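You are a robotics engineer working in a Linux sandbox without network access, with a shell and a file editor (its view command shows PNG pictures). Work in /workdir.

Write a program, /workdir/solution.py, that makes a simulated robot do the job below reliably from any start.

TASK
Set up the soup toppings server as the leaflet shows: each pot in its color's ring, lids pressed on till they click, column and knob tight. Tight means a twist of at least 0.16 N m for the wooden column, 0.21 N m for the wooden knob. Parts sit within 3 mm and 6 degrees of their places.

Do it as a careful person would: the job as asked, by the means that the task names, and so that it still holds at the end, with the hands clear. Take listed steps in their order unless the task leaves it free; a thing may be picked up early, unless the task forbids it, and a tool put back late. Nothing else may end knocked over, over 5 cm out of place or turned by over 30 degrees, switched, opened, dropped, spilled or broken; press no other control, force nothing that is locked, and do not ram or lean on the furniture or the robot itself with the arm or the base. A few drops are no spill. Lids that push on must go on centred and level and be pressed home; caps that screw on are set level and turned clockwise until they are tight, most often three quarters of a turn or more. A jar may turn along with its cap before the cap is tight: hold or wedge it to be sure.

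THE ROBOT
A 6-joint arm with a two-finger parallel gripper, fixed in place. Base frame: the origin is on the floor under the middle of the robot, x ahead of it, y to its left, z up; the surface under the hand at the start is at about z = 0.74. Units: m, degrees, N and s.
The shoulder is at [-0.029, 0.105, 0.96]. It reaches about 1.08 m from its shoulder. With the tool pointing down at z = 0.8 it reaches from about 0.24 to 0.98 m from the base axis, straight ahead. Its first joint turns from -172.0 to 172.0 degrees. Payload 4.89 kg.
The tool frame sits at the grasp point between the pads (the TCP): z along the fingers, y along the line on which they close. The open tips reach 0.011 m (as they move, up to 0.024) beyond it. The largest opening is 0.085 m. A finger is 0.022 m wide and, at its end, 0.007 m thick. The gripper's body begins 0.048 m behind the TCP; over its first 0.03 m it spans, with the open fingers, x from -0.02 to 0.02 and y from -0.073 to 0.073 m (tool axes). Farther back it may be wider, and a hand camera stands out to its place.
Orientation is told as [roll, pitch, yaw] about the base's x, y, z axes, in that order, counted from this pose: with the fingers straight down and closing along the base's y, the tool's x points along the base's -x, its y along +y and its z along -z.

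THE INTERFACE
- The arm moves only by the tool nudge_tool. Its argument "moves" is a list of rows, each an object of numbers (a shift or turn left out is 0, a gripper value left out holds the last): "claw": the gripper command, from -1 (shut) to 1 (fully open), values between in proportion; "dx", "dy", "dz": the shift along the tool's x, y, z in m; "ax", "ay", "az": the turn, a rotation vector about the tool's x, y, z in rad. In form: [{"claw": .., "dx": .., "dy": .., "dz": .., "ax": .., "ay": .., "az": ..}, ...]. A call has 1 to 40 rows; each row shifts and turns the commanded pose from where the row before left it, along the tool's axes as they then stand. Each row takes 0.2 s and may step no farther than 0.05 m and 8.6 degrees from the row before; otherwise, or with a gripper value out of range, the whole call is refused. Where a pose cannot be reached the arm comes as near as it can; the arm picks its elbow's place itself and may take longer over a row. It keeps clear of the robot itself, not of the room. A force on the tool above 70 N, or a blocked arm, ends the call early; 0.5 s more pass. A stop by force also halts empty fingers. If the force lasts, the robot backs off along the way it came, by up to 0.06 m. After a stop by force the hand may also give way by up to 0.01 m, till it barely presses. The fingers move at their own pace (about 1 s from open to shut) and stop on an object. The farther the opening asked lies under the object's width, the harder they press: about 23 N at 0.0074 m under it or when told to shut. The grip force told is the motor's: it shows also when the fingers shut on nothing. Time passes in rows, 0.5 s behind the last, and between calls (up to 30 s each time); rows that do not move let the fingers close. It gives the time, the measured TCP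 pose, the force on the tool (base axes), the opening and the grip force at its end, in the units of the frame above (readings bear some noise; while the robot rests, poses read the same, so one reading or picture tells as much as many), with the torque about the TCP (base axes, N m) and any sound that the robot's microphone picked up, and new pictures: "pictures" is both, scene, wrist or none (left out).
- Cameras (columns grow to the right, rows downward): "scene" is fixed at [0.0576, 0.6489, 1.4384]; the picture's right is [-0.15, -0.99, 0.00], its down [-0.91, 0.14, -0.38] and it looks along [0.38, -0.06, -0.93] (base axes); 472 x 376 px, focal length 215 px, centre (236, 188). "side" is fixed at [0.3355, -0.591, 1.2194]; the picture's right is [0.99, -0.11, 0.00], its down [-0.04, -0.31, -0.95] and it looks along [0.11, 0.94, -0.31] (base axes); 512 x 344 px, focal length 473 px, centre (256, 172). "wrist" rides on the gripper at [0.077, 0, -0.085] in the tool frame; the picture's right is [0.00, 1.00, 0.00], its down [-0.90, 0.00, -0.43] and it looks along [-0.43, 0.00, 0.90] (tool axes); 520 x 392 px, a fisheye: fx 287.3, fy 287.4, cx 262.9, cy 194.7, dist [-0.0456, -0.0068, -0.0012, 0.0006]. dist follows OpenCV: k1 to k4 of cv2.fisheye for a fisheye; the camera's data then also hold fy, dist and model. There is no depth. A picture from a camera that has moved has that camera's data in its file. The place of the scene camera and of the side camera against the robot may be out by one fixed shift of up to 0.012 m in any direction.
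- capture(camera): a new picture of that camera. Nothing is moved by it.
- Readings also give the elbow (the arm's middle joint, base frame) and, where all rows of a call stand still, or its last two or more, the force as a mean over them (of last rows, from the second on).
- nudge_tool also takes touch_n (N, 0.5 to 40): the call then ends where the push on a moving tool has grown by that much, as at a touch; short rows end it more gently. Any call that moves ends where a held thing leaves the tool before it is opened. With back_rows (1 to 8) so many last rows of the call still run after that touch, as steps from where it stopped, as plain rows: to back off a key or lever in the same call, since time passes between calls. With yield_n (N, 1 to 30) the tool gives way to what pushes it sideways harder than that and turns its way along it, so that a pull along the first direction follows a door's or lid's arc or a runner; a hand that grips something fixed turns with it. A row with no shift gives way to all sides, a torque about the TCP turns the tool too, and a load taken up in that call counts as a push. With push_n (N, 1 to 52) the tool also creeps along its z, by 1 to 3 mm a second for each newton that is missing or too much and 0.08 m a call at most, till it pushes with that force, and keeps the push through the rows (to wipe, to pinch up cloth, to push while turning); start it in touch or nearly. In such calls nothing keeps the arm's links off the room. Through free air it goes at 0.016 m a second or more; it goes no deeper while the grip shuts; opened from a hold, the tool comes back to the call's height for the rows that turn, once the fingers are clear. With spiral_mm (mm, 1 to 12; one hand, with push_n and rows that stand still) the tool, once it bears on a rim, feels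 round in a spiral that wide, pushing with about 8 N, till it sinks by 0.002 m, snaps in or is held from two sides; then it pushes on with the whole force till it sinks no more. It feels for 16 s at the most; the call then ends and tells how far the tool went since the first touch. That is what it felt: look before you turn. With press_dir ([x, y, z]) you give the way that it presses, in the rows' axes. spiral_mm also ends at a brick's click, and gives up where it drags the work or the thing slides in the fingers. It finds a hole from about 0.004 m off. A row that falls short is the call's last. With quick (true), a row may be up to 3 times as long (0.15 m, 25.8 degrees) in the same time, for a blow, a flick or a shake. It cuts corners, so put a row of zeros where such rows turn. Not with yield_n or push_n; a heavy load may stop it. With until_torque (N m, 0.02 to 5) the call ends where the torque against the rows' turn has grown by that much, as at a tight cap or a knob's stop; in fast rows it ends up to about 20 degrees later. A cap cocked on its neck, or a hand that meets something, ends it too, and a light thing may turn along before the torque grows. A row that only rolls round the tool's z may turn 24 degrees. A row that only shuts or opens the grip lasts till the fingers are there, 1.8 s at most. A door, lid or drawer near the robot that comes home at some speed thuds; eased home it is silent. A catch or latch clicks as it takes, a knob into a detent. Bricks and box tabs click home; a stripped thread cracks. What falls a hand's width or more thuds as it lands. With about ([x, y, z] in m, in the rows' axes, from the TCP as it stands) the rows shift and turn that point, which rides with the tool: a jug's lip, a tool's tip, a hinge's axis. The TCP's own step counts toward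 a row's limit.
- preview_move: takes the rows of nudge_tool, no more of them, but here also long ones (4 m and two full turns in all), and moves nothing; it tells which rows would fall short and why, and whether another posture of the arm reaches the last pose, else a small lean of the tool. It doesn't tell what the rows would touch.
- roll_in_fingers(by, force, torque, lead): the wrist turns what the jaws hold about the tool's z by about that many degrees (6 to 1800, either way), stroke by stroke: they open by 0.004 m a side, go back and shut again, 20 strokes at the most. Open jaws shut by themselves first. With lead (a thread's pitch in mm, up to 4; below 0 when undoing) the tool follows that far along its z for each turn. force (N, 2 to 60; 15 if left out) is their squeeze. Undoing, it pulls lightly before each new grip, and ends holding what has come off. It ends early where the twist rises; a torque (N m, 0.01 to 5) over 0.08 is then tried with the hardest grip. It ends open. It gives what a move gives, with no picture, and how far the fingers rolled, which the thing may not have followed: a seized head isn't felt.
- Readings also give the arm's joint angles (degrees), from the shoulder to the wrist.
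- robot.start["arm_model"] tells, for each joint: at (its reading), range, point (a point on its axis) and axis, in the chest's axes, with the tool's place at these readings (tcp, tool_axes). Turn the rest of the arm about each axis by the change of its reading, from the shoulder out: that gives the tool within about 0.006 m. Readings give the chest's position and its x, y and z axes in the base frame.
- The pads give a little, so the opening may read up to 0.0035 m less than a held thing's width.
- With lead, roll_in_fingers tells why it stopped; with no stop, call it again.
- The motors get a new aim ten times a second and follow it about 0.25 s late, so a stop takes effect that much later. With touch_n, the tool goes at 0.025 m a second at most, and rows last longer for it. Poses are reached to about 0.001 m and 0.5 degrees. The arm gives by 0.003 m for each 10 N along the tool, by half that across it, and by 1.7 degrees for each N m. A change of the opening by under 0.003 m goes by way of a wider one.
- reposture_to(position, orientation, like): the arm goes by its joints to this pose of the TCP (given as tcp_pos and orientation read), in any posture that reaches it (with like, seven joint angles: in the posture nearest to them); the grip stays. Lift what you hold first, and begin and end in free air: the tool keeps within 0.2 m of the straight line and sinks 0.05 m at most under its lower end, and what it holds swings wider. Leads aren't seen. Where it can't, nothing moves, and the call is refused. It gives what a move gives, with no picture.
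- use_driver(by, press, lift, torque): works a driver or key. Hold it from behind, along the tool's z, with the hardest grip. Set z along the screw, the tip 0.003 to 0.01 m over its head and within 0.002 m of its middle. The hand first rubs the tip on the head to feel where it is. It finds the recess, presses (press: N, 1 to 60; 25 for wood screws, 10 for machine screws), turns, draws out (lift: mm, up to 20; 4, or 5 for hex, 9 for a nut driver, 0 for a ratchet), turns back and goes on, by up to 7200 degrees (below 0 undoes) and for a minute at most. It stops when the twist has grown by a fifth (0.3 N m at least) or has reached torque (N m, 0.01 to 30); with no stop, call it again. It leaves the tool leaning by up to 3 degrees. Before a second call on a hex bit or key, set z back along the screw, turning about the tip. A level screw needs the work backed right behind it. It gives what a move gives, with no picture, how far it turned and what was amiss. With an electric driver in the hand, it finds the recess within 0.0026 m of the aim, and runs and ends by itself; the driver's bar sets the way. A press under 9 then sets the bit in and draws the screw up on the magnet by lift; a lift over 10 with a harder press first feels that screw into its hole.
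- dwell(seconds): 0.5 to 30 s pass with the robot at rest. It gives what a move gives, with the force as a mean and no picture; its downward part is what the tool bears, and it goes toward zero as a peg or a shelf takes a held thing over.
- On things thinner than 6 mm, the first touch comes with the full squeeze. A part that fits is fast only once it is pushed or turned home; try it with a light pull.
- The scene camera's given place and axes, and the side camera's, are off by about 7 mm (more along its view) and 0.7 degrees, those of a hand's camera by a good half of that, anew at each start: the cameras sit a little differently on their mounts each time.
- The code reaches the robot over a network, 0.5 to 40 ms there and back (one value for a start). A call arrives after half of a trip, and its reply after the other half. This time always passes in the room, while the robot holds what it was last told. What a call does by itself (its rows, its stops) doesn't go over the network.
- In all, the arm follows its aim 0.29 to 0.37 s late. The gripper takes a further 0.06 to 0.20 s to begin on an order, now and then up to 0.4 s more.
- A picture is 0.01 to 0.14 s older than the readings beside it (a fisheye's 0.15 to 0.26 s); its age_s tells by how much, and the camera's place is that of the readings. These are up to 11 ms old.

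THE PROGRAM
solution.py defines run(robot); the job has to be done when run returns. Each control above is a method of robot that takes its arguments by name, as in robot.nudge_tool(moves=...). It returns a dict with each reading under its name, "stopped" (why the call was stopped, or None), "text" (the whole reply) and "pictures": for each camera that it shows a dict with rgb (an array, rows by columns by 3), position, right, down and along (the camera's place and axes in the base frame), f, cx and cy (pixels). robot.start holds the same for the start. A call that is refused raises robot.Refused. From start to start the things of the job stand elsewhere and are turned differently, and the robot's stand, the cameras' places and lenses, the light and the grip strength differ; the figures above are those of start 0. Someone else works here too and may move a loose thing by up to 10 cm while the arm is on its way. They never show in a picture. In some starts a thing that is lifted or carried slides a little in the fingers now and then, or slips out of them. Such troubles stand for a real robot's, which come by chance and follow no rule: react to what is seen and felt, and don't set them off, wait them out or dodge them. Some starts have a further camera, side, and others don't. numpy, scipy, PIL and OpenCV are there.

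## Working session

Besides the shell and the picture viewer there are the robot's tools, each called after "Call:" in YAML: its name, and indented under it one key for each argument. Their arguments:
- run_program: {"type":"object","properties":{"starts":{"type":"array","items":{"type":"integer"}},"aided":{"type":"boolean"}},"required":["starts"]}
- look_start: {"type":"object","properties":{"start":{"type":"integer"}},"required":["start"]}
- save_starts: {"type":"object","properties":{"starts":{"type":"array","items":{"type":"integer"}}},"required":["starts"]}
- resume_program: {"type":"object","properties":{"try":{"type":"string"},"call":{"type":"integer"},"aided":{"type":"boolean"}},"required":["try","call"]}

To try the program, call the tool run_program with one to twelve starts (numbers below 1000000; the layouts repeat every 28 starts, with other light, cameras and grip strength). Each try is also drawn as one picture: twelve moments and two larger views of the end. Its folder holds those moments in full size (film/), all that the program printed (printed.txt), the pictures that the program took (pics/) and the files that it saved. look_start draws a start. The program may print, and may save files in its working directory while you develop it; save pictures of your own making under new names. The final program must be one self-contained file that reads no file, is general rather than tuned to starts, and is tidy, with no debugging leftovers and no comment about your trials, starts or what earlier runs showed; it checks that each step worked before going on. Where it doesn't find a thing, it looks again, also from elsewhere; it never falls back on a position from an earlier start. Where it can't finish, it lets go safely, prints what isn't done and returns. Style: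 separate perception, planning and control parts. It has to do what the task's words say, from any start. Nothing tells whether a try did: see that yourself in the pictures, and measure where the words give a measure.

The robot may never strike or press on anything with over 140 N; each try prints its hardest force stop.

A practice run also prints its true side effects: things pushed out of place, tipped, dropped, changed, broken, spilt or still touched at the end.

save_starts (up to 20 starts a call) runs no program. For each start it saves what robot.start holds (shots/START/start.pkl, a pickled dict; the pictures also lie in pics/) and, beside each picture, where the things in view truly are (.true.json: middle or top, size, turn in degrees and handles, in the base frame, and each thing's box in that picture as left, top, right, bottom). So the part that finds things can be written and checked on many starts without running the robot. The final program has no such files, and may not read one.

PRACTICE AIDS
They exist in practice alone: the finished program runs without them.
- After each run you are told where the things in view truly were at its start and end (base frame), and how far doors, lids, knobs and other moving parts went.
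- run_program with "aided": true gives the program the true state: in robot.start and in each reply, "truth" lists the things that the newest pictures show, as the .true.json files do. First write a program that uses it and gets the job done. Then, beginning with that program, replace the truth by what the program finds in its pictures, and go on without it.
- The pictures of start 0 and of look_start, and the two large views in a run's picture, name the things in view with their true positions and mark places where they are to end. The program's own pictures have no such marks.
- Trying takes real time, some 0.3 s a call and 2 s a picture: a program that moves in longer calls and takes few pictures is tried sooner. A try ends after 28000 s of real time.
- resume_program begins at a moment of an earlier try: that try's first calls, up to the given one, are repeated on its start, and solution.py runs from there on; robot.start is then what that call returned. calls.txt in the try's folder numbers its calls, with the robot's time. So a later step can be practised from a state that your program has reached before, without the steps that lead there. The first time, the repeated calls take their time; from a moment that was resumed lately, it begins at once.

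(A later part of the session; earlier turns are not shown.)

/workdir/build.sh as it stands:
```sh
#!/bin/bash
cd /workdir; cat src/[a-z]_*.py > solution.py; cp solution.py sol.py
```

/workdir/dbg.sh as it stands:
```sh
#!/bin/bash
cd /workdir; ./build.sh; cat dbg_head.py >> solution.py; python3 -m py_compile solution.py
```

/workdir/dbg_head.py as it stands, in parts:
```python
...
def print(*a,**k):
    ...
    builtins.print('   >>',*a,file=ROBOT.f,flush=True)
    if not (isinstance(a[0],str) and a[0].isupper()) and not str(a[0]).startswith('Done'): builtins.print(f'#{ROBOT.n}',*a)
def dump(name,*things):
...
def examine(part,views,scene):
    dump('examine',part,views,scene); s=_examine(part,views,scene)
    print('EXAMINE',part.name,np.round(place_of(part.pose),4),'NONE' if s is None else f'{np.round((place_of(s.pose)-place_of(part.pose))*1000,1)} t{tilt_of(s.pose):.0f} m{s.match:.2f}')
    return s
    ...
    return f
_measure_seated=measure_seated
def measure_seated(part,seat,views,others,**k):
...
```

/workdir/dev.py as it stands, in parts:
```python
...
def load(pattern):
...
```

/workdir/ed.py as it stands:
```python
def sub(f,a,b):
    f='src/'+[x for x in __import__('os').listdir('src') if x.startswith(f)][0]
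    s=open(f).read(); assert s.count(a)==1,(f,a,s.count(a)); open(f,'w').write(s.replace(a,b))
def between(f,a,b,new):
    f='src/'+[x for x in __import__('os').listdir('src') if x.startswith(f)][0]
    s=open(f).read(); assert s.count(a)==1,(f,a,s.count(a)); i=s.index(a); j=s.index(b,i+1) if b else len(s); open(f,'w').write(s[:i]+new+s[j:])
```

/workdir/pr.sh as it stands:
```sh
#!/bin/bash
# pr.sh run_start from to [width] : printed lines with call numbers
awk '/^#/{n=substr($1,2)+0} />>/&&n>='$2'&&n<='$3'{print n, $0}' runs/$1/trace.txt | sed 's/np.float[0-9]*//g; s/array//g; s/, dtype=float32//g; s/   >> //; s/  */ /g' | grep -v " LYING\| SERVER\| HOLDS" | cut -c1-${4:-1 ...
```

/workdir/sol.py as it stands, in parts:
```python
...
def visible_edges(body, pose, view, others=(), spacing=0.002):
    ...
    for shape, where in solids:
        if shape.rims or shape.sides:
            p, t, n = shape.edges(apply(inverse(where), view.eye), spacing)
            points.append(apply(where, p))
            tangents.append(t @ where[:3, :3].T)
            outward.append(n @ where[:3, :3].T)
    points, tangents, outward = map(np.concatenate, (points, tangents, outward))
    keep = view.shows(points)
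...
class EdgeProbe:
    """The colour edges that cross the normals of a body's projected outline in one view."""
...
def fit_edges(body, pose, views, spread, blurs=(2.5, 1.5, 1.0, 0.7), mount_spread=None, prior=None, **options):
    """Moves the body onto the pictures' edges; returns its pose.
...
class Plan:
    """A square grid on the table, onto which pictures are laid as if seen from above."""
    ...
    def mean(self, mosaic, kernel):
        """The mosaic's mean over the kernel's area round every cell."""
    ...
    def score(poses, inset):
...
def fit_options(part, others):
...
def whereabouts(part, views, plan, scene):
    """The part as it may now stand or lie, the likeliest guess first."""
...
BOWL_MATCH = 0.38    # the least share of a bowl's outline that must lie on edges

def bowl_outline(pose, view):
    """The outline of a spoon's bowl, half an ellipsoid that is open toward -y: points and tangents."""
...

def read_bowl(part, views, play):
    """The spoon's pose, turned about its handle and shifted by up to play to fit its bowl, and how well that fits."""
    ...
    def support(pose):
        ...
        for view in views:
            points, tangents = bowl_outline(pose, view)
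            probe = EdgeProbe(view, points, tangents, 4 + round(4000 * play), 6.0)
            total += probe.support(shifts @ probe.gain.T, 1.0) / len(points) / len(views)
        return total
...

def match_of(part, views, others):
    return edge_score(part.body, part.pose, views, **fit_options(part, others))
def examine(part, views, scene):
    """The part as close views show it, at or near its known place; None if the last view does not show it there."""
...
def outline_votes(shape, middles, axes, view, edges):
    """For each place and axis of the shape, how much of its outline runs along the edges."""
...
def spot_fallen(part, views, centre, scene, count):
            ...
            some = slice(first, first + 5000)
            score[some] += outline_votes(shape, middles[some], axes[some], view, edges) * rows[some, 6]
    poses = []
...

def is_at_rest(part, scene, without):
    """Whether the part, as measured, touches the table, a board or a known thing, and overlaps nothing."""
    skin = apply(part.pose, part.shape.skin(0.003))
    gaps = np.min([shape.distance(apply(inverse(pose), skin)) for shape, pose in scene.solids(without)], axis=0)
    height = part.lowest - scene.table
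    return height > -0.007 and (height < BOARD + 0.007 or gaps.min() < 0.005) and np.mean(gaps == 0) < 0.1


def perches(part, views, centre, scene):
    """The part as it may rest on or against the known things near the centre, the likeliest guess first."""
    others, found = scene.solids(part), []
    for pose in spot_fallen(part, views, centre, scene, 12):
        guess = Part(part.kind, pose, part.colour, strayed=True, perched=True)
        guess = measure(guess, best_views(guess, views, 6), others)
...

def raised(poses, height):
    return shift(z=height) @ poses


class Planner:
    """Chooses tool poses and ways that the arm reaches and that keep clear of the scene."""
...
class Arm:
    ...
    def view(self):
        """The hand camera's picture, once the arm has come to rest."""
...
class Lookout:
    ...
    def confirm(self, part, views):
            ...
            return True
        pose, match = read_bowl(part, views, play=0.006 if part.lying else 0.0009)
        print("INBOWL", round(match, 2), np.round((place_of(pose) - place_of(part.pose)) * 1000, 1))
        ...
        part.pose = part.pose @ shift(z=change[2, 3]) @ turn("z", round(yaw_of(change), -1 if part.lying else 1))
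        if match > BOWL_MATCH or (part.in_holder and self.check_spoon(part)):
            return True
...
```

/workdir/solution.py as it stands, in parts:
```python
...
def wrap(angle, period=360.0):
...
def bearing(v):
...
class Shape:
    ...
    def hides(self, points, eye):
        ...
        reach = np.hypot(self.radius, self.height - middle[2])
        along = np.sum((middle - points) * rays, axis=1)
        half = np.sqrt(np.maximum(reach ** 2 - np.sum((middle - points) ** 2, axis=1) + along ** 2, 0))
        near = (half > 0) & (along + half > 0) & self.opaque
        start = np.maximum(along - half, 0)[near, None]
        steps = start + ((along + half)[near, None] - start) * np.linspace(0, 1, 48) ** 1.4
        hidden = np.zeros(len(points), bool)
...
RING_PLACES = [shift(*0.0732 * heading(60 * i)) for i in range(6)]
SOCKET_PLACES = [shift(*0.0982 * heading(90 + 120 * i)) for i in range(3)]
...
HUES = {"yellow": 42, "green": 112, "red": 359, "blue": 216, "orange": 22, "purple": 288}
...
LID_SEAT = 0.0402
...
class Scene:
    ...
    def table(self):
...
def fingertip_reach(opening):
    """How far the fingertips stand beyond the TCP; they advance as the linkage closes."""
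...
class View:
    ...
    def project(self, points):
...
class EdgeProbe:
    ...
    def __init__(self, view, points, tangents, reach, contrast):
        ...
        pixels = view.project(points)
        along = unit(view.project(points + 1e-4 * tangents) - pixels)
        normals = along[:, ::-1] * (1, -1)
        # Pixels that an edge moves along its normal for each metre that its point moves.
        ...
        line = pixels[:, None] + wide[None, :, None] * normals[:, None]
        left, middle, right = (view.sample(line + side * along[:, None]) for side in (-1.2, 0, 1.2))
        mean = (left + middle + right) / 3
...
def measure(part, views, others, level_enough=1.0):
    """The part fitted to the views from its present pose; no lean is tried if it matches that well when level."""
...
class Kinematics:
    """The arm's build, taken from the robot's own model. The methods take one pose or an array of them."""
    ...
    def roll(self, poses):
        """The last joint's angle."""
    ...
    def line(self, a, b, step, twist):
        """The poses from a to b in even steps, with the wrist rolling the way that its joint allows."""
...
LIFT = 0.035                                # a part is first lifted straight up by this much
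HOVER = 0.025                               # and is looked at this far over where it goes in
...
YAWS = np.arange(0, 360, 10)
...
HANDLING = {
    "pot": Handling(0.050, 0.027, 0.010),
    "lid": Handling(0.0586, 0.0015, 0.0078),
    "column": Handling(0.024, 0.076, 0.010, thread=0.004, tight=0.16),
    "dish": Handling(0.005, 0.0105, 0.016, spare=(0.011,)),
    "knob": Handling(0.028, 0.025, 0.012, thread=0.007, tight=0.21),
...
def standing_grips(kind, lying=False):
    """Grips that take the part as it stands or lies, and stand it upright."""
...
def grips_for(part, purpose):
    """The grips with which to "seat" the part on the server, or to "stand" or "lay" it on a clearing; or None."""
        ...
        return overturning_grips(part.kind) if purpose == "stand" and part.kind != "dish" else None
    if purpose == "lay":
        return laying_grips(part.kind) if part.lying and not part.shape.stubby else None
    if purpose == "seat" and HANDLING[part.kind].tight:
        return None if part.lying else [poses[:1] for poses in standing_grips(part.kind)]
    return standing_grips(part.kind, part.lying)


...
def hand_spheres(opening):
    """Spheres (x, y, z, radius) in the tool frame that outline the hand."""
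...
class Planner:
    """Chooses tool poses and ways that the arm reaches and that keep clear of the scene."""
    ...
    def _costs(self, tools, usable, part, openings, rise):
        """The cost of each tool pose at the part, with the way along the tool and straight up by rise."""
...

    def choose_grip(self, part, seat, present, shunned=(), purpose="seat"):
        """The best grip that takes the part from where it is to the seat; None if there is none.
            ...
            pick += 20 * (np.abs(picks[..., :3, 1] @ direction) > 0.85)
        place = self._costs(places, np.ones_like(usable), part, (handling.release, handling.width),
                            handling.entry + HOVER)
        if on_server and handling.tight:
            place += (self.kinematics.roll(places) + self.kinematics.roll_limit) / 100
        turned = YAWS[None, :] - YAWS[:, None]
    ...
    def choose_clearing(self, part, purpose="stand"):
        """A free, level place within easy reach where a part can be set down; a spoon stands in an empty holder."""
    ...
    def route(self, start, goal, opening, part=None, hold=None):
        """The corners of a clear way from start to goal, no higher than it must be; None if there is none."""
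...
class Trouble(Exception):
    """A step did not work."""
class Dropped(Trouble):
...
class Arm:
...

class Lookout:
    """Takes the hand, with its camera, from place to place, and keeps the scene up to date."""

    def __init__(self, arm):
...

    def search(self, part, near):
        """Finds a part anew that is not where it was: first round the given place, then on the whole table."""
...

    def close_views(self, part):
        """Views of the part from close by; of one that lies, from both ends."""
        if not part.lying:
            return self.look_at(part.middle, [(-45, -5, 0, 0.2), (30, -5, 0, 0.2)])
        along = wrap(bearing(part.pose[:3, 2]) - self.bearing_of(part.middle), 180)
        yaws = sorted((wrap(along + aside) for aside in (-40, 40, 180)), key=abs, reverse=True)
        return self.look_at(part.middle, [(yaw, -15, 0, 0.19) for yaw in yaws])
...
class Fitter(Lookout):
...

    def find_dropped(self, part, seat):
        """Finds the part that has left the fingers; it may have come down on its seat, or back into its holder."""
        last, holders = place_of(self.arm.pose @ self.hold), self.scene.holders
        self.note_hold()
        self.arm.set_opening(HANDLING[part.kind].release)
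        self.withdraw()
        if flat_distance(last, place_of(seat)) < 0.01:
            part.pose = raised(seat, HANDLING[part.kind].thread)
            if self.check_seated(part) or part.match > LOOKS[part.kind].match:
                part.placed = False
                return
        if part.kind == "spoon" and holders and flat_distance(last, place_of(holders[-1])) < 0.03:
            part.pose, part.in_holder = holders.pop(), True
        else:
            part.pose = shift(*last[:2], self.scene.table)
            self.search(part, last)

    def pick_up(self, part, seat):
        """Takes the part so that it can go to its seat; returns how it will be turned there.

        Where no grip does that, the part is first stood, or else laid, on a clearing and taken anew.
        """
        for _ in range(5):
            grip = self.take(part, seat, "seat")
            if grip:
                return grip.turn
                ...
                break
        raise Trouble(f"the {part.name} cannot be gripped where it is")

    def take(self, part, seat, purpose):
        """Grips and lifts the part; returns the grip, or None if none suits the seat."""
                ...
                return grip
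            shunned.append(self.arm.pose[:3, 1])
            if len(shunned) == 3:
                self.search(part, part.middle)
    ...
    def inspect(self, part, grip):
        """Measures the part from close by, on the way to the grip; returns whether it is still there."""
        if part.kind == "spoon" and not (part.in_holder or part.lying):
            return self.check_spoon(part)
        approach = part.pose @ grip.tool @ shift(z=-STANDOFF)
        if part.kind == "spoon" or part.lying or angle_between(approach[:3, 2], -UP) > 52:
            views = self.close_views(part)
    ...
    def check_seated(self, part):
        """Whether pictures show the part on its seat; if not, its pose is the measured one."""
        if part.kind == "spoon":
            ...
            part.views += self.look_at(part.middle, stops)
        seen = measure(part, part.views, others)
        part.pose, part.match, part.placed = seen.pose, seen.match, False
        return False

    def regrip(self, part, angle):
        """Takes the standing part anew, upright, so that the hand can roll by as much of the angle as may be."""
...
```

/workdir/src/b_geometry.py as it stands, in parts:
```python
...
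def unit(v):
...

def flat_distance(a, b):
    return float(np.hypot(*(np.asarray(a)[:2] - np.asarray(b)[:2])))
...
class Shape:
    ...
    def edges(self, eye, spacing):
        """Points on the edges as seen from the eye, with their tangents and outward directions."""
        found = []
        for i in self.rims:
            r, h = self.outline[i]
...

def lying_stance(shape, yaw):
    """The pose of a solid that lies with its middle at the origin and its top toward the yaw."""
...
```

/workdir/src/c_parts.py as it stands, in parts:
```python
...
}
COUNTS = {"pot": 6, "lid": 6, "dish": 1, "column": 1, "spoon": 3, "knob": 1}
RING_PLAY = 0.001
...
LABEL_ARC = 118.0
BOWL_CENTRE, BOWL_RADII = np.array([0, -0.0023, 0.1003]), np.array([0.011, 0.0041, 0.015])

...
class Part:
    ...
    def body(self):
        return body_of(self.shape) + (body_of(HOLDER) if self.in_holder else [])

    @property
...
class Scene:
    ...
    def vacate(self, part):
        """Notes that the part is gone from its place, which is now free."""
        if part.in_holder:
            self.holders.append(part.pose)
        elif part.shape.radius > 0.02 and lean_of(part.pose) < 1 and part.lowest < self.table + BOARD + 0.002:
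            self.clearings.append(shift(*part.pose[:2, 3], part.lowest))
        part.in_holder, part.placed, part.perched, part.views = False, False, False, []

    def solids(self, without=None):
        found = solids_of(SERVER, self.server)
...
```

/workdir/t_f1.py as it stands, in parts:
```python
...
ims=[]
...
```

View /workdir/v/v1.png

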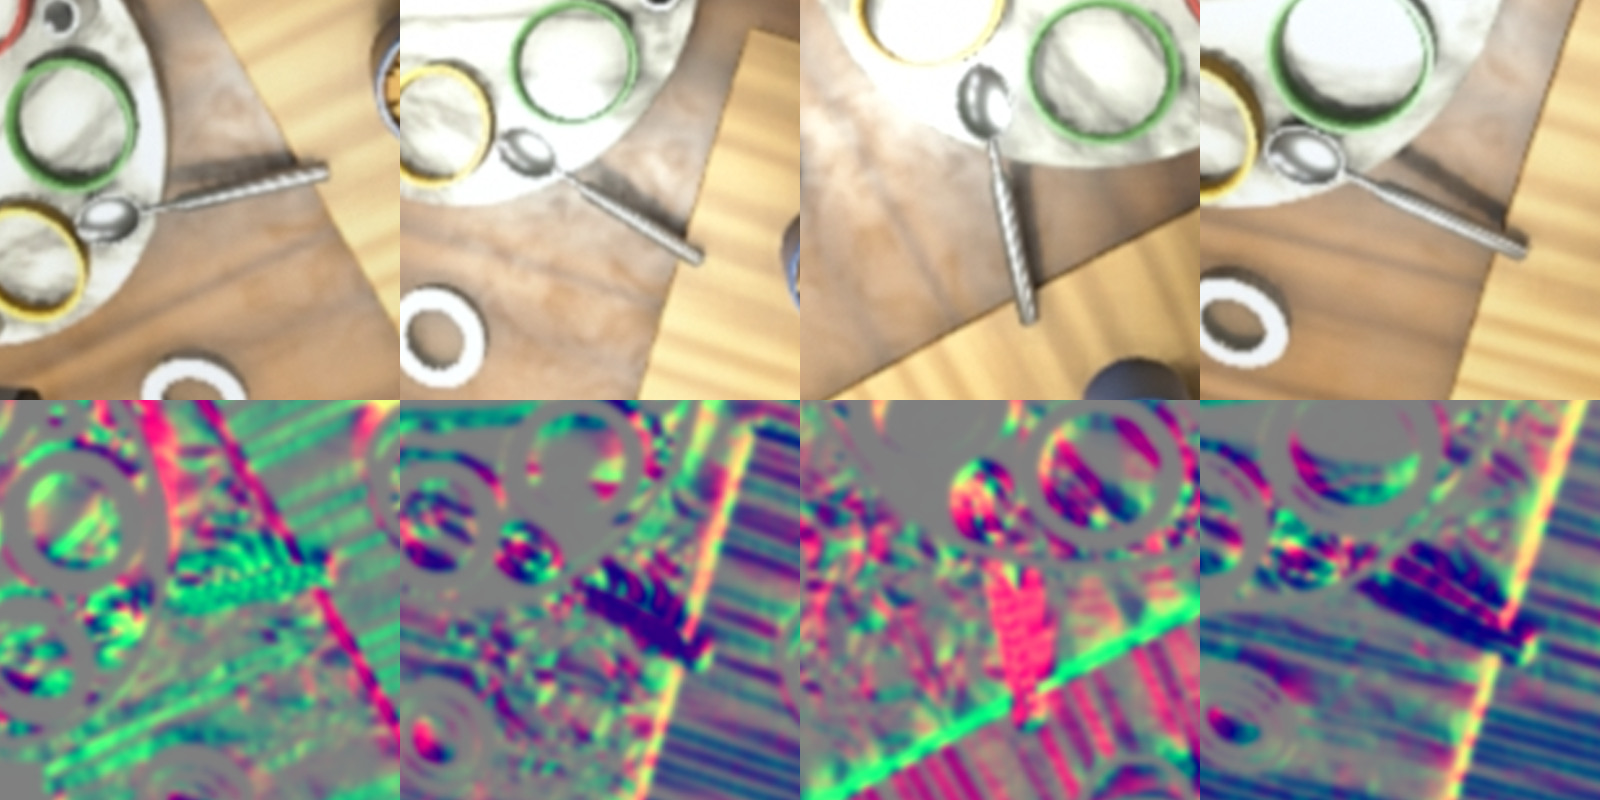

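```bash
cd /workdir; python3 - <<'E'
from ed import *
sub('c_','''COUNTS = {''','''# Seen from above, a spoon that lies shows its bowl's full width.
FLAT_SPOON = Shape([(0, 0), (4.4, 0), (4.4, 66), (2, 68), (2, 85), (6.3, 88), (9.3, 93), (10.6, 98), (10.6, 103),
                    (9.3, 108), (6.3, 112.5), (0, 115.3)], rims=[1], sides=[1, 3, 4, 5, 6, 7, 8, 9, 10], opaque=False)
COUNTS = {''')
sub('c_','''        return body_of(self.shape) + (body_of(HOLDER) if self.in_holder else [])
''','''        if self.kind == "spoon" and (self.lying or self.perched):
            return body_of(FLAT_SPOON)
        return body_of(self.shape) + (body_of(HOLDER) if self.in_holder else [])
''')
sub('f_','''            score[some] += outline_votes(shape, middles[some]''','''            score[some] += outline_votes(FLAT_SPOON if part.kind == "spoon" else shape, middles[some]''')
between('f_','def is_at_rest','def perches','''def is_at_rest(part, scene, without):
    """Whether the part, as measured, touches the table, a board or a known thing, and overlaps nothing."""
    def gaps(rise):
        skin = apply(raised(part.pose, rise), part.shape.skin(0.003))
        return np.min([shape.distance(apply(inverse(pose), skin)) for shape, pose in scene.solids(without)]
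                      + [scene.leaflet_distance(skin)], axis=0)

    height = part.lowest - scene.table
    return (height > -0.007 and (height < BOARD + 0.007 or gaps(0).min() < 0.005)
            and min(np.mean(gaps(rise) == 0) for rise in (0, 0.003)) < 0.08)


''')
sub('h_','''def raised(poses, height):
    return shift(z=height) @ poses


''','')
sub('b_','''def flat_distance''','''def raised(poses, height):
    return shift(z=height) @ poses


def flat_distance''')
E
./build.sh; cat > t_f2.py <<'E'
from t_v1 import *
import time,sys,os
for f in sorted(glob.glob('runs/019_start1[02]/d*_where_spoon.pkl'))+['runs/020_start27/d0710_where_spoon.pkl']:
    vs,sc,i,c,tr=load(f)
    if len(vs)>4: continue
    part=sc.parts[i]
    g=whereabouts(part,vs,Plan(c,0.28),sc)
    T=[t['centre'] for t in tr.values() if 'spoon' in t['name'] and t['centre'][2]<0.79]
    print(f[5:],T,[f'{np.round(p.middle,3)} t{tilt_of(p.pose):.0f} m{p.match:.2f}' for p in g],flush=True)
    n=int(f.split('/d')[1][:4])
    for e in sorted(glob.glob(f.split('/d')[0]+'/d*_examine.pkl')):
        if n<int(e.split('/d')[1][:4])<n+18:
            p,v,s=load(e); s.parts=[q for q in s.parts if np.abs(q.pose-p.pose).sum()>1e-6]
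            r=examine(p,v,s); print('    examine',r and f'{np.round(r.middle,4)} t{tilt_of(r.pose):.1f} m{r.match:.2f}')
E
python3 - < t_f2.py | grep -v LYING; F="runs/019_start10/d0114_where_spoon.pkl runs/020_start27/d0710_where*.pkl" python3 - < t_f1.py
```

```text
019_start10/d0056_where_spoon.pkl [[0.422, 0.589, 0.749]] ['[0.423 0.589 0.747] t98 m0.46']
    examine [0.4219 0.5889 0.7485] t99.1 m0.32
    examine [0.4218 0.589  0.748 ] t97.9 m0.34
019_start10/d0085_where_spoon.pkl [[0.41, 0.586, 0.756]] ['[0.41  0.585 0.757] t87 m0.47']
    examine [0.4102 0.586  0.7572] t85.6 m0.36
    examine [0.4101 0.5866 0.7565] t85.6 m0.34
019_start10/d0114_where_spoon.pkl [[0.411, 0.549, 0.761]] ['[0.412 0.549 0.758] t80 m0.47']
019_start10/d0195_where_spoon.pkl [[0.411, 0.549, 0.761]] ['[0.368 0.617 0.749] t91 m0.50', '[0.412 0.549 0.761] t81 m0.43']
    examine [0.3677 0.6165 0.7495] t92.4 m0.40
    examine [0.3678 0.6162 0.7496] t92.9 m0.40
019_start10/d0231_where_spoon.pkl [[0.411, 0.549, 0.761]] ['[0.368 0.616 0.748] t91 m0.57']
    examine [0.3675 0.6151 0.7492] t92.5 m0.46
    examine [0.3676 0.6148 0.7495] t92.9 m0.47
019_start10/d0264_where_spoon.pkl [[0.411, 0.549, 0.761]] ['[0.366 0.619 0.749] t91 m0.55']
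    examine [0.366  0.6183 0.75  ] t92.4 m0.43
    examine [0.3659 0.6181 0.7497] t92.7 m0.43
019_start10/d0305_where_spoon.pkl [[0.411, 0.549, 0.761]] ['[0.365 0.62  0.749] t91 m0.55']
    examine [0.3653 0.6199 0.7498] t92.5 m0.45
    examine [0.3653 0.6196 0.7496] t92.9 m0.46
019_start10/d0346_where_spoon.pkl [[0.411, 0.549, 0.761]] ['[0.365 0.62  0.749] t91 m0.55']
    examine [0.3653 0.619  0.7496] t92.6 m0.42
    examine [0.3652 0.6187 0.7496] t92.9 m0.42
019_start10/d0385_where_spoon.pkl [[0.412, 0.549, 0.761]] ['[0.366 0.619 0.749] t91 m0.56']
    examine [0.3659 0.6181 0.7496] t92.5 m0.45
    examine [0.325  0.8273 0.8056] t0.0 m0.49
019_start12/d0057_where_spoon.pkl [] ['[0.256 0.697 0.748] t94 m0.50', '[0.236 0.726 0.75 ] t87 m0.36']
    examine [0.2556 0.6982 0.7487] t92.0 m0.26
    examine [0.2553 0.6985 0.752 ] t88.8 m0.30
019_start12/d0092_where_spoon.pkl [] ['[0.26  0.694 0.749] t92 m0.50', '[0.236 0.727 0.75 ] t89 m0.37']
    examine [0.2605 0.6933 0.7497] t89.6 m0.38
    examine [0.2609 0.6933 0.7511] t91.0 m0.36
019_start12/d0127_where_spoon.pkl [] ['[0.275 0.693 0.751] t89 m0.53', '[0.246 0.736 0.749] t91 m0.36']
    examine [0.2764 0.6943 0.7495] t90.2 m0.45
    examine [0.2451 0.7371 0.7494] t86.4 m0.30
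020_start27/d0710_where_spoon.pkl [] ['[0.358 0.483 0.748] t86 m0.55', '[0.543 0.747 0.757] t82 m0.34']
    examine [0.3586 0.4831 0.7482] t86.5 m0.51
    examine [0.3588 0.4833 0.7477] t86.9 m0.53
PERCH [0.411 0.55  0.76 ] 78 [0.412 0.549 0.758] 80 0.47 True
PERCH [0.555 0.763 0.802] 6 [0.562 0.775 0.796] 167 0.3 False
PERCH [0.399 0.55  0.766] 72 [0.412 0.549 0.758] 80 0.47 True
PERCH [0.411 0.55  0.761] 102 [0.412 0.549 0.758] 80 0.47 True
PERCH [0.549 0.754 0.802] 6 [0.561 0.774 0.797] 169 0.33 False
PERCH [0.408 0.541 0.766] 72 [0.412 0.549 0.758] 80 0.47 True
PERCH [0.555 0.763 0.799] 180 [0.562 0.774 0.798] 167 0.33 False
PERCH [0.549 0.754 0.799] 180 [0.556 0.768 0.789] 15 0.35 False
PERCH [0.417 0.541 0.763] 108 [0.412 0.549 0.758] 80 0.47 True
PERCH [0.405 0.559 0.76 ] 78 [0.412 0.549 0.758] 80 0.47 True
PERCH [0.54  0.745 0.799] 180 [0.558 0.77  0.794] 20 0.36 False
PERCH [0.402 0.568 0.759] 102 [0.4   0.575 0.753] 98 0.33 True
019_start10/d0114_where_spoon.pkl 4 28s ['[0.412 0.549 0.758] t80 m0.47', '[0.4   0.575 0.753] t98 m0.33']
PERCH [0.359 0.482 0.749] 90 [0.358 0.483 0.746] 86 0.55 True
PERCH [0.356 0.512 0.749] 90 [0.358 0.513 0.742] 88 0.4 True
PERCH [0.359 0.485 0.749] 90 [0.358 0.483 0.746] 86 0.55 True
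PERCH [0.356 0.494 0.749] 90 [0.358 0.483 0.746] 86 0.55 True
PERCH [0.359 0.497 0.749] 90 [0.358 0.483 0.746] 86 0.54 True
PERCH [0.356 0.524 0.749] 90 [0.356 0.53  0.743] 88 0.36 True
PERCH [0.359 0.461 0.749] 90 [0.363 0.459 0.739] 95 0.35 True
PERCH [0.356 0.506 0.749] 90 [0.359 0.51  0.731] 102 0.41 False
PERCH [0.359 0.473 0.749] 90 [0.358 0.483 0.746] 86 0.55 True
PERCH [0.368 0.437 0.749] 90 [0.374 0.442 0.738] 95 0.26 True
PERCH [0.365 0.461 0.749] 90 [0.363 0.459 0.739] 95 0.35 True
PERCH [0.365 0.47  0.749] 90 [0.358 0.489 0.743] 92 0.38 True
020_start27/d0710_where_spoon.pkl 4 31s ['[0.358 0.483 0.746] t86 m0.55', '[0.358 0.513 0.742] t88 m0.40', '[0.363 0.459 0.739] t95 m0.35']
```

```bash
cd /workdir; python3 - <<'E'
from ed import *
sub('b_','''def lying_stance''','''class Bowl:
    """Half an ellipsoid that is open toward -y. Like a Shape it gives its edges, but it hides nothing."""

    def __init__(self, centre, radii):
        self.centre, self.radii = np.array(centre) / 1000, np.array(radii) / 1000

    @staticmethod
    def hides(points, _eye):
        return np.zeros(len(points), bool)

    def edges(self, eye, spacing):
        eye = (eye - self.centre) / self.radii
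        ring = circle(1.0, count=int(2 * np.pi * self.radii.max() / spacing))
        back, rim = ring @ swing(UP, eye).T, ring[:, [0, 2, 1]]
        back, rim = back[back[:, 1] > 0], rim[(rim @ eye > 0) | (eye[1] < 0)]
        points, tangents = np.r_[back, rim], np.r_[np.cross(eye, back), np.cross((0, 1, 0), rim)]
        return points * self.radii + self.centre, unit(tangents * self.radii), points


def lying_stance''')
sub('b_','''        found = []
        for i in self.rims:''','''        found = [np.zeros((3, 0, 3))]
        for i in self.rims:''')
sub('c_','''BOWL_CENTRE, BOWL_RADII = np.array([0, -0.0023, 0.1003]), np.array([0.011, 0.0041, 0.015])''','''BOWL = Bowl((0, -2.3, 100.3), (11, 4.1, 15))''')
sub('d_','''        if shape.rims or shape.sides:
            p, t, n = shape.edges(apply(inverse(where), view.eye), spacing)
            points.append(apply(where, p))
            tangents.append(t @ where[:3, :3].T)
            outward.append(n @ where[:3, :3].T)
''','''        p, t, n = shape.edges(apply(inverse(where), view.eye), spacing)
        points.append(apply(where, p))
        tangents.append(t @ where[:3, :3].T)
        outward.append(n @ where[:3, :3].T)
''')
between('e_','def bowl_outline','def read_bowl','')
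sub('e_','''            points, tangents = bowl_outline(pose, view)
            probe = EdgeProbe(view, points, tangents, 4 + round(4000 * play), 6.0)
''','''            points, tangents, _ = BOWL.edges(apply(inverse(pose), view.eye), 0.00195)
            probe = EdgeProbe(view, apply(pose, points), tangents @ pose[:3, :3].T, 4 + round(4000 * play), 6.0)
''')
sub('e_','BOWL_CENTRE','BOWL.centre')
sub('k_','BOWL_CENTRE','BOWL.centre')
sub('e_','''def match_of(''','''def measure_fallen_spoon(spoon, views, others):
    """The pose of a spoon that does not stand, fitted to its handle and its bowl, and how well the bowl fits."""
    pose, match = read_bowl(spoon, views, play=0.004)
    pose = fit_edges(body_of(spoon.shape) + body_of(BOWL), pose, views, (0.002, 0.002, 0.003, 4, 4, 4), (2, 1.2, 0.8),
                     prior=spoon.pose @ turn("z", yaw_of(inverse(spoon.pose) @ pose)), **fit_options(spoon, others))
    level = along(place_of(pose), pose[:3, 2])
    return level @ turn("z", round(yaw_of(inverse(level) @ pose), -1)), match


def match_of(''')
between('k_','''        pose, match = read_bowl(part, views, play=0.006''','''        if match > BOWL_MATCH or (part.in_holder''','''        if part.in_holder:
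            pose, match = read_bowl(part, views, play=0.0009)
            part.pose = frame(place_of(part.pose), pose[:3, :3])
        else:
            part.pose, match = measure_fallen_spoon(part, views, self.scene.solids(part))
        print("INBOWL", round(match, 2))
''')
E
./build.sh; sed -i "s|r=examine(p,v,s); print.*|r=examine(p,v,s); q=r and r.lying and measure_fallen_spoon(r,v,s.solids()); print('    examine',r and f'{np.round(r.middle,4)} t{tilt_of(r.pose):.1f} m{r.match:.2f}',q and f'{np.round(apply(q[0],0.0575*UP),4)} t{tilt_of(q[0]):.1f} roll {angle_between(q[0][:3,1],UP):.0f} m{q[1]:.2f}')|; s|g=whereabouts(part,vs,Plan(c,0.28),sc)|g=[]|" t_f2.py;  python3 - < t_f2.py | grep -v LYING
```

```text
019_start10/d0056_where_spoon.pkl [[0.422, 0.589, 0.749]] []
    examine [0.4219 0.5889 0.7485] t99.1 m0.32 [0.4217 0.5896 0.749 ] t96.2 roll 6 m0.42
    examine [0.4218 0.589  0.748 ] t97.9 m0.34 [0.4218 0.5895 0.7488] t96.3 roll 6 m0.41
019_start10/d0085_where_spoon.pkl [[0.41, 0.586, 0.756]] []
    examine [0.4102 0.586  0.7572] t85.6 m0.36 [0.4103 0.5867 0.7576] t85.1 roll 5 m0.63
    examine [0.4101 0.5866 0.7565] t85.6 m0.34 [0.4099 0.5857 0.7552] t86.6 roll 177 m0.66
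019_start10/d0114_where_spoon.pkl [[0.411, 0.549, 0.761]] []
019_start10/d0195_where_spoon.pkl [[0.411, 0.549, 0.761]] []
    examine [0.3677 0.6165 0.7495] t92.4 m0.40 [0.3679 0.6164 0.7495] t92.7 roll 170 m0.62
    examine [0.3678 0.6162 0.7496] t92.9 m0.40 [0.3681 0.6164 0.7497] t93.0 roll 170 m0.60
019_start10/d0231_where_spoon.pkl [[0.411, 0.549, 0.761]] []
    examine [0.3675 0.6151 0.7492] t92.5 m0.46 [0.3679 0.6153 0.7496] t93.0 roll 170 m0.58
    examine [0.3676 0.6148 0.7495] t92.9 m0.47 [0.368  0.6151 0.7497] t92.9 roll 170 m0.56
019_start10/d0264_where_spoon.pkl [[0.411, 0.549, 0.761]] []
    examine [0.366  0.6183 0.75  ] t92.4 m0.43 [0.366 0.618 0.75 ] t92.7 roll 170 m0.60
    examine [0.3659 0.6181 0.7497] t92.7 m0.43 [0.3663 0.618  0.7497] t92.8 roll 170 m0.59
019_start10/d0305_where_spoon.pkl [[0.411, 0.549, 0.761]] []
    examine [0.3653 0.6199 0.7498] t92.5 m0.45 [0.3655 0.6198 0.7499] t92.7 roll 170 m0.61
    examine [0.3653 0.6196 0.7496] t92.9 m0.46 [0.3657 0.6196 0.7495] t92.8 roll 170 m0.59
019_start10/d0346_where_spoon.pkl [[0.411, 0.549, 0.761]] []
    examine [0.3653 0.619  0.7496] t92.6 m0.42 [0.3654 0.6189 0.7497] t92.8 roll 170 m0.60
    examine [0.3652 0.6187 0.7496] t92.9 m0.42 [0.3655 0.6188 0.7498] t92.8 roll 170 m0.58
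019_start10/d0385_where_spoon.pkl [[0.412, 0.549, 0.761]] []
    examine [0.3659 0.6181 0.7496] t92.5 m0.45 [0.366  0.6178 0.7497] t92.6 roll 170 m0.59
    examine [0.325  0.8273 0.8056] t0.0 m0.49 False
019_start12/d0057_where_spoon.pkl [] []
    examine [0.2556 0.6982 0.7487] t92.0 m0.26 [0.2555 0.6988 0.7496] t92.7 roll 160 m0.51
    examine [0.2553 0.6985 0.752 ] t88.8 m0.30 [0.2555 0.6982 0.7518] t89.4 roll 20 m0.50
019_start12/d0092_where_spoon.pkl [] []
    examine [0.2605 0.6933 0.7497] t89.6 m0.38 [0.2603 0.6933 0.75  ] t87.6 roll 10 m0.54
    examine [0.2609 0.6933 0.7511] t91.0 m0.36 [0.2609 0.6934 0.7517] t89.7 roll 10 m0.54
019_start12/d0127_where_spoon.pkl [] []
    examine [0.2764 0.6943 0.7495] t90.2 m0.45 [0.276  0.6943 0.7501] t88.3 roll 130 m0.50
    examine [0.2451 0.7371 0.7494] t86.4 m0.30 [0.2479 0.7327 0.7475] t81.7 roll 120 m0.09
020_start27/d0710_where_spoon.pkl [] []
    examine [0.3586 0.4831 0.7482] t86.5 m0.51 [0.3585 0.4836 0.7451] t85.5 roll 11 m0.66
    examine [0.3588 0.4833 0.7477] t86.9 m0.53 [0.3587 0.4835 0.7454] t85.5 roll 11 m0.71
```

```bash
cd /workdir; ./tr.sh 019_start10 204 222 150 | grep -v "look_from\|INBOWL\|LYING"; ./pr.sh 019_start10 222 460 110 | grep -v "INBOWL\|EXAM" | awk 'NR%3==0' | head -20; ./pr.sh 019_start10 385 600 110 | tail -12
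```

```text
 >> EXAMINE spoon [0.3826 0.673 0.7519] [-0.2 -1.3 0.1] t90 m0.53
 >> GRIP spoon lay cost 0.1 pitch 90 open 0.032 turn -10
#208 grasp>travel [0.3813,0.6649,0.8426] [0.1,0.0,75.8] F[0.0,0.0,-0.5] T[0.0,-0.01,-0.03] w0.0315 
#209 take>grasp touch_n=3 [0.3807,0.6641,0.7767] [0.1,-0.1,75.8] F[-0.2,0.4,0.8] T[-0.02,-0.01,0.03] w0.0315 
#210 grasp>settle touch_n=4 [0.3811,0.6632,0.7736] [-0.1,0.4,75.8] F[0.6,0.0,-0.4] T[0.01,0.0,-0.07] w0.0315 
#211 grasp>settle>slide touch_n=4 [0.3808,0.664,0.7725] [-0.1,0.4,75.8] F[-0.7,0.5,-0.5] T[0.0,0.0,0.0] w0.0315 
#212 take>grasp>slide touch_n=2 [0.3805,0.6653,0.7715] [-0.1,0.4,75.8] F[-0.1,-0.8,-0.2] T[-0.03,-0.03,0.02] w0.0315 row 5: touch 
#213 take>grasp>slide [0.3805,0.6643,0.773] [-0.1,0.4,75.8] F[0.5,0.2,0.8] T[-0.02,0.05,-0.01] w0.0315 
#214 take>grasp>set_opening [0.3805,0.6643,0.7731] [-0.1,0.4,75.8] F[0.0,0.12,0.08] T[0.02,0.0,-0.04] w0.0089 
#215 pick_up>take [0.3814,0.6632,0.8085] [-0.1,0.4,75.8] F[0.0,-0.7,-0.1] T[0.03,0.01,0.02] w0.0089 
#218 aim_at>settle touch_n=5 [0.3783,0.6659,0.7769] [0.1,-0.1,80.0] F[-0.2,0.0,0.2] T[-0.02,-0.03,-0.01] w0.0089 
#219 aim_at>settle>slide touch_n=5 [0.3781,0.6659,0.7779] [0.1,-0.1,80.0] F[0.3,0.0,-0.1] T[-0.03,0.01,-0.02] w0.0089 
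#220 aim_at>settle>slide touch_n=5 [0.3775,0.6648,0.7787] [0.1,-0.1,80.0] F[0.4,-0.1,-0.3] T[0.0,0.0,0.01] w0.0089 
#221 set_down>sink>slide touch_n=3.0 [0.3767,0.6639,0.7731] [0.0,0.1,80.1] F[0.2,-0.1,0.8] T[-0.01,0.0,0.01] w0.0089 row 5: touch 
#222 set_down>let_go>set_opening [0.3767,0.6639,0.773] [0.0,0.1,80.1] F[-0.24,-0.02,-0.12] T[0.03,-0.01,-0.01] w0.0155 
237 GRIP spoon seat None
237 GRIP spoon lay cost 3.5 pitch 90 open 0.032 turn 160
270 GRIP spoon seat None
270 GRIP spoon stand None
305 WHERE spoon ['[0.365 0.621 0.748] t92 m0.54']
311 GRIP spoon stand None
317 GRIP spoon lay cost 0.1 pitch 90 open 0.032 turn -20
352 GRIP spoon seat None
352 GRIP spoon lay cost 0.1 pitch 90 open 0.032 turn -20
391 Gave up: the spoon cannot be gripped where it is
419 BOWL 0 0.4 [-1.8 -0.3 0. ]
385 WHERE spoon ['[0.366 0.619 0.748] t92 m0.55']
391 EXAMINE spoon [0.3861 0.6728 0.7498] [-0.2 -1.3 2.1] t90 m0.55
391 INBOWL 0.6 [-0.7 0.7 0. ]
391 Gave up: the spoon cannot be gripped where it is
392 GRIP spoon seat cost 0.5 pitch 0 open 0.032 turn 0
396 EXAMINE spoon [0.3254 0.8275 0.7482] [-0.3 -0.2 -0.1] t0 m0.49
396 INBOWL 0.67 [-0.3 0. 0. ]
396 GRIP spoon seat cost 0.9 pitch 0 open 0.032 turn 0
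419 BOWL 0 0.4 [-1.8 -0.3 0. ]
419 Done: spoons.
```

```bash
cd /workdir; python3 - <<'E'
from ed import *
sub('k_','''

class Lookout:''','''SEARCH_STOPS = [(-120, -5, 0, 0.32), (-60, -8, 0, 0.32), (0, 15, 0, 0.36), (0, -12, 0, 0.32),
                (60, -8, 0, 0.32), (120, -5, 0, 0.32)]


class Lookout:''')
between('k_','    def search(self, part, near):','    def close_views','''    def guesses(self, part, near):
        """Where a lost part may be: round the given place, then round the server, then on the whole table."""
        scene, server = self.scene, place_of(self.scene.server)
        for spot in [near, server][:1 + (flat_distance(near, server) > 0.05)]:
            views = self.look_at(np.r_[spot[:2], server[2]], SEARCH_STOPS)
            yield from whereabouts(part, views, Plan(spot, 0.28), scene)[:2]
            yield from perches(part, views, spot, scene)[:3]
        for views in self.sweeps():
            yield from whereabouts(part, views, Plan(server, 0.72), scene)[:3]

    def search(self, part, near):
        """Finds a part anew that is not where it was."""
        for guess in self.guesses(part, near):
            part.pose, part.views, part.strayed = guess.pose, guess.views, True
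            part.in_holder, part.perched = guess.in_holder, guess.perched
            if self.confirm(part, self.close_views(part)) and is_at_rest(part, self.scene, part):
                return
        raise Trouble(f"the {part.name} is not to be seen")

''')
sub('k_','''        """Views of the part from close by; of one that lies, from both ends."""
        if not part.lying:
''','''        """Views of the part from close by; of one that has fallen, from all round."""
        if not (part.lying or part.perched):
''')
sub('k_','''        along = wrap(bearing(part.pose[:3, 2]) - self.bearing_of(part.middle), 180)
        yaws = sorted((wrap(along + aside)''','''        lengthways = wrap(bearing(part.pose[:3, 2]) - self.bearing_of(part.middle), 180)
        yaws = sorted((wrap(lengthways + aside)''')
sub('d_','''        along = unit(view.project(points + 1e-4 * tangents) - pixels)
        normals = along[:, ::-1] * (1, -1)''','''        course = unit(view.project(points + 1e-4 * tangents) - pixels)
        normals = course[:, ::-1] * (1, -1)''')
sub('d_','side * along[:, None]','side * course[:, None]')
sub('b_','''        along = np.sum((middle - points) * rays, axis=1)
        half = np.sqrt(np.maximum(reach ** 2 - np.sum((middle - points) ** 2, axis=1) + along ** 2, 0))
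        near = (half > 0) & (along + half > 0) & self.opaque
        start = np.maximum(along - half, 0)[near, None]
        steps = start + ((along + half)[near, None]''','''        ahead = np.sum((middle - points) * rays, axis=1)
        half = np.sqrt(np.maximum(reach ** 2 - np.sum((middle - points) ** 2, axis=1) + ahead ** 2, 0))
        near = (half > 0) & (ahead + half > 0) & self.opaque
        start = np.maximum(ahead - half, 0)[near, None]
        steps = start + ((ahead + half)[near, None]''')
between('m_','    def find_dropped','    def pick_up','''    def find_dropped(self, part, seat):
        """Finds the part that has left the fingers; it may have come down on its seat, or back into its holder."""
        last, holders = place_of(self.arm.pose @ self.hold), self.scene.holders
        way_back = place_of(part.pose) - last
        self.note_hold()
        self.arm.set_opening(HANDLING[part.kind].release)
        self.withdraw()
        if flat_distance(last, place_of(seat)) < 0.01:
            part.pose = raised(seat, HANDLING[part.kind].thread)
            if self.check_seated(part):
                part.placed = False
                return
        if part.kind == "spoon" and holders and flat_distance(last, place_of(holders[-1])) < 0.03:
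            part.pose, part.in_holder = holders.pop(), True
        else:
            # The hand has gone on a little since the part fell.
            part.pose = shift(*last[:2], self.scene.table)
            self.search(part, last + unit(way_back) * min(np.linalg.norm(way_back), 0.05))

''')
sub('m_','''        for _ in range(5):
            grip = self.take(part, seat, "seat")
''','''        searched = False
        for _ in range(6):
            grip = self.take(part, seat, "seat")
''')
sub('m_','''            else:
                break
        raise Trouble(f"the {part.name} cannot be gripped where it is")''','''            else:
                if searched:
                    break
                self.search(part, part.middle)
                searched = True
        raise Trouble(f"the {part.name} cannot be gripped where it is")''')
sub('m_','''            shunned.append(self.arm.pose[:3, 1])
''','''            shunned.append(part.pose @ grip.tool)
''')
sub('m_','''        if part.kind == "spoon" and not (part.in_holder or part.lying):''','''        if part.kind == "spoon" and not (part.in_holder or part.lying or part.perched):''')
sub('m_','''part.kind == "spoon" or part.lying or angle_between''','''part.kind == "spoon" or part.lying or part.perched or angle_between''')
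sub('m_','''        seen = measure(part, part.views, others)
        part.pose, part.match, part.placed = seen.pose, seen.match, False
        return False''','''        seen = measure(part, part.views, others)
        if seen.lowest > seat[2, 3] - 0.003:
            part.pose = seen.pose
        part.placed = False
        return False''')
sub('m_','''if not, its pose is the measured one."""''','''if it sits higher or aslant, its pose is the measured one."""''')
between('h_','    def choose_grip','        place = self._costs(places','''    def _pick_costs(self, part, tools):
        """The cost of taking the part with each of these grips, for each opening of the fingers."""
        handling, picks = HANDLING[part.kind], part.pose @ tools
        usable = np.ones(tools.shape[:2], bool)
        if part.kind == "spoon":
            # Steep fingers must have the bowl flat between them.
            usable = (np.abs(tools[..., 2, 2]) < 0.87) | (YAWS % 180 == 0)
        if part.lying:
            hand = hand_spheres(round(handling.width + handling.spare[-1], 3))
            usable &= (picks[..., 2, :3] @ hand[:, :3].T).min(axis=-1) + picks[..., 2, 3] > part.lowest
        costs = [self._costs(picks, usable, part, (handling.width + spare, handling.width), LIFT) + 1.5 * i
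                 for i, spare in enumerate(handling.spare)]
        return np.array(costs) + (12 * np.abs(picks[..., 2, 1]) if part.kind != "dish" else 0)

    def choose_grip(self, part, seat, present, shunned=(), purpose="seat"):
        """The best grip that takes the part from where it is to the seat; None if there is none.

        shunned are the tool poses at which the fingers have failed to close on it.
        """
        handling, grips, on_server = HANDLING[part.kind], grips_for(part, purpose), purpose == "seat"
        if grips is None:
            return None
        tools, leaves = grips
        picks, places, options = part.pose @ tools, seat @ leaves, self._pick_costs(part, tools)
        pick = options.min(axis=0) + np.abs(self.kinematics.roll(picks) - self.kinematics.roll(present)) / 300
        tips = (0, 0, fingertip_reach(handling.width), 1)
        for tool in shunned:
            near = np.linalg.norm((picks - tool) @ tips, axis=-1) < 0.02
            pick += 20 * (near & (np.abs(picks[..., :3, 1] @ tool[:3, 1]) > 0.85))
''')
sub('h_','''np.ones_like(usable), part''','''np.ones(pick.shape, bool), part''')
sub('h_','''        if on_server and handling.tight:
''','''        if purpose == "lay":
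            # It is to lie so that it can be stood up from there.
            laid = [dataclasses.replace(part, pose=pose) for pose in places[0] @ inverse(tools[0, 0])]
            place += [min(self._pick_costs(p, standing_grips(part.kind, True)[0]).min(), 50) for p in laid]
        if on_server and handling.tight:
''')
E
grep -n "def raised" src/*.py; cat > variant.py <<'E'

import os, resource
RNG=np.random.default_rng(int(time.time()*1000)%100000)
DROPS=[]
_bring=Fitter.bring_in
def _bring_in(self,seat):
    """Lets the part go on the way to the server, as a slip would."""
    if DROPS and DROPS[-1] is self.held:
        DROPS.pop(); a=self.arm; h=HANDLING[self.held.kind]
        goal=raised(self.scene.server@seat,h.entry+HOVER)@inverse(self.hold)
        corners=self.planner.route(a.pose,goal,a.opening,self.held,self.hold)
        way=np.concatenate([a.kinematics.line(p,q,0.04,8.0)[1:] for p,q in zip([a.pose]+corners,corners)])
        near=[i for i,p in enumerate(way) if flat_distance(place_of(p@self.hold),place_of(self.scene.server))<NEAR and flat_distance(place_of(p),place_of(goal))>0.005]
        k=int(RNG.choice(near or [len(way)-1]))
        rows=[]
        for i,ch in enumerate(np.linalg.inv(np.r_[[a.pose],way[:-1]])@way):
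            rows.append(dict(zip(("dx","dy","dz","ax","ay","az"),map(float,np.r_[place_of(ch),Rotation.from_matrix(ch[:3,:3]).as_rotvec()]))))
        rows[max(k-1,0)]['claw']=a.claw(h.width+0.012)
        a.carrying=False
        a.run_rows(rows[:k+3])
        print('Dropped',self.held.name,f'{k}/{len(rows)}',f'r={flat_distance(place_of(way[k]@self.hold),place_of(self.scene.server)):.2f}')
        raise Dropped('test')
    return _bring(self,seat)
Fitter.bring_in=_bring_in
_install=Fitter.install
def _safe(self,part,seat):
    if RNG.random()<RATE[part.kind] and not part.placed and not DROPS: DROPS.append(part)
    try: _install(self,part,seat)
    except Trouble as t:
        print('Gave up:',t); DROPS.clear(); self.stand_clear(); part.placed=True
        if 'seen' in str(t): part.pose=shift(0,0,0)
        raise GaveUp()
class GaveUp(Exception): pass
Fitter.install=_safe
def _steps(self):
    def ring_of(pot): return RING_PLACES[list(HUES).index(pot.colour)]
    done=[]
    def safely(f):
        try: f(); return True
        except GaveUp: return False
    def pots():
        for _ in range(6):
            pot=self.easiest('pot',ring_of)
            if safely(lambda:self.install(pot,ring_of(pot))): done.append(pot)
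    def lids():
        for pot in done[:LIDS]:
            seat=inverse(self.scene.server)@raised(pot.pose,LID_SEAT)
            safely(lambda:self.install(self.easiest('lid',lambda _:seat),seat))
    def stack():
        all(safely(lambda:self.stack(k)) for k in ('column','dish','knob'))
    def spoons():
        for socket in SOCKET_PLACES: safely(lambda:self.install(self.easiest("spoon", lambda _: socket), socket))
    return [_all_steps(self)[0],('pots',pots),('lids',lids),('stack',stack),('spoons',spoons)]
_all_steps=Assembly.steps
Assembly.steps=_steps
def _sweeps(self): yield self.sweep(35,0.96)
Lookout.sweeps=_sweeps
E
cat > var.sh <<'E'
#!/bin/bash
# usage: var.sh "NEAR=0.17; LIDS=6; RATE=dict(pot=.5,lid=.5,column=1,dish=1,knob=1,spoon=1)"
cd /workdir; ./dbg.sh; echo "$1" >> solution.py
cat variant.py >> solution.py; python3 -m py_compile solution.py
E
python3 - <<'E'
s=open('/workdir/dbg_head.py').read()
s=s.replace("_measure_seated=measure_seated","""_perches=perches
def perches(part,views,centre,scene):
    f=_perches(part,views,centre,scene)
    print('PERCHES',part.name,[f'{np.round(p.middle,3)} t{tilt_of(p.pose):.0f} m{p.match:.2f}' for p in f])
    return f
_measure_seated=measure_seated""")
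s=s.replace("and not str(a[0]).startswith('Done'):","and not str(a[0]).startswith('Done') and not ('RATE' in globals() and 'slipped' in a[0]):")
s=s.replace("f'{np.round((place_of(s.pose)-place_of(part.pose))*1000,1)} t{","f'{np.round((place_of(s.pose)-place_of(part.pose))*1000,1)} {\"P\"*part.perched} t{")
open('/workdir/dbg_head.py','w').write(s)
E
./var.sh "NEAR=0.17; LIDS=6; RATE=dict(pot=.4,lid=.4,column=.6,dish=.6,knob=.8,spoon=.7)"; python3 - <<'E'
from dev import *
import time
part,views,scene=load('runs/020_start27/d0724_examine.pkl')
st=pickle.load(open('shots/27/start.pkl','rb')) if glob.glob('shots/27/start.pkl') else pickle.load(open('shots/1/start.pkl','rb'))
kin=Kinematics(st); pl=Planner(kin,scene)
p=min(scene.parts,key=lambda q:np.abs(q.pose-part.pose).sum())
c=pl.choose_clearing(p,'lay'); sh=[]
for i in range(3):
    t0=time.time(); g=pl.choose_grip(p,c,views[-1].tool,sh,'lay'); print(time.time()-t0,g.cost,place_of(g.tool),(c@g.turn)[:3,2],place_of(c)); sh.append(p.pose@g.tool)
print(is_at_rest(p,scene,p))
E
```

```text
src/b_geometry.py:86:def raised(poses, height):
1.0891683101654053 0.385279515262054 [0.     0.0212 0.009 ] [ 0.5   -0.866  0.   ] [0.0728 0.5533 0.7402]
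1.2340114116668701 3.790236828224576 [0.     0.0212 0.033 ] [ 0.5   -0.866  0.   ] [0.0728 0.5533 0.7402]
1.1686747074127197 20.385279515262052 [0.     0.0212 0.009 ] [ 0.5   -0.866  0.   ] [0.0728 0.5533 0.7402]
True
```

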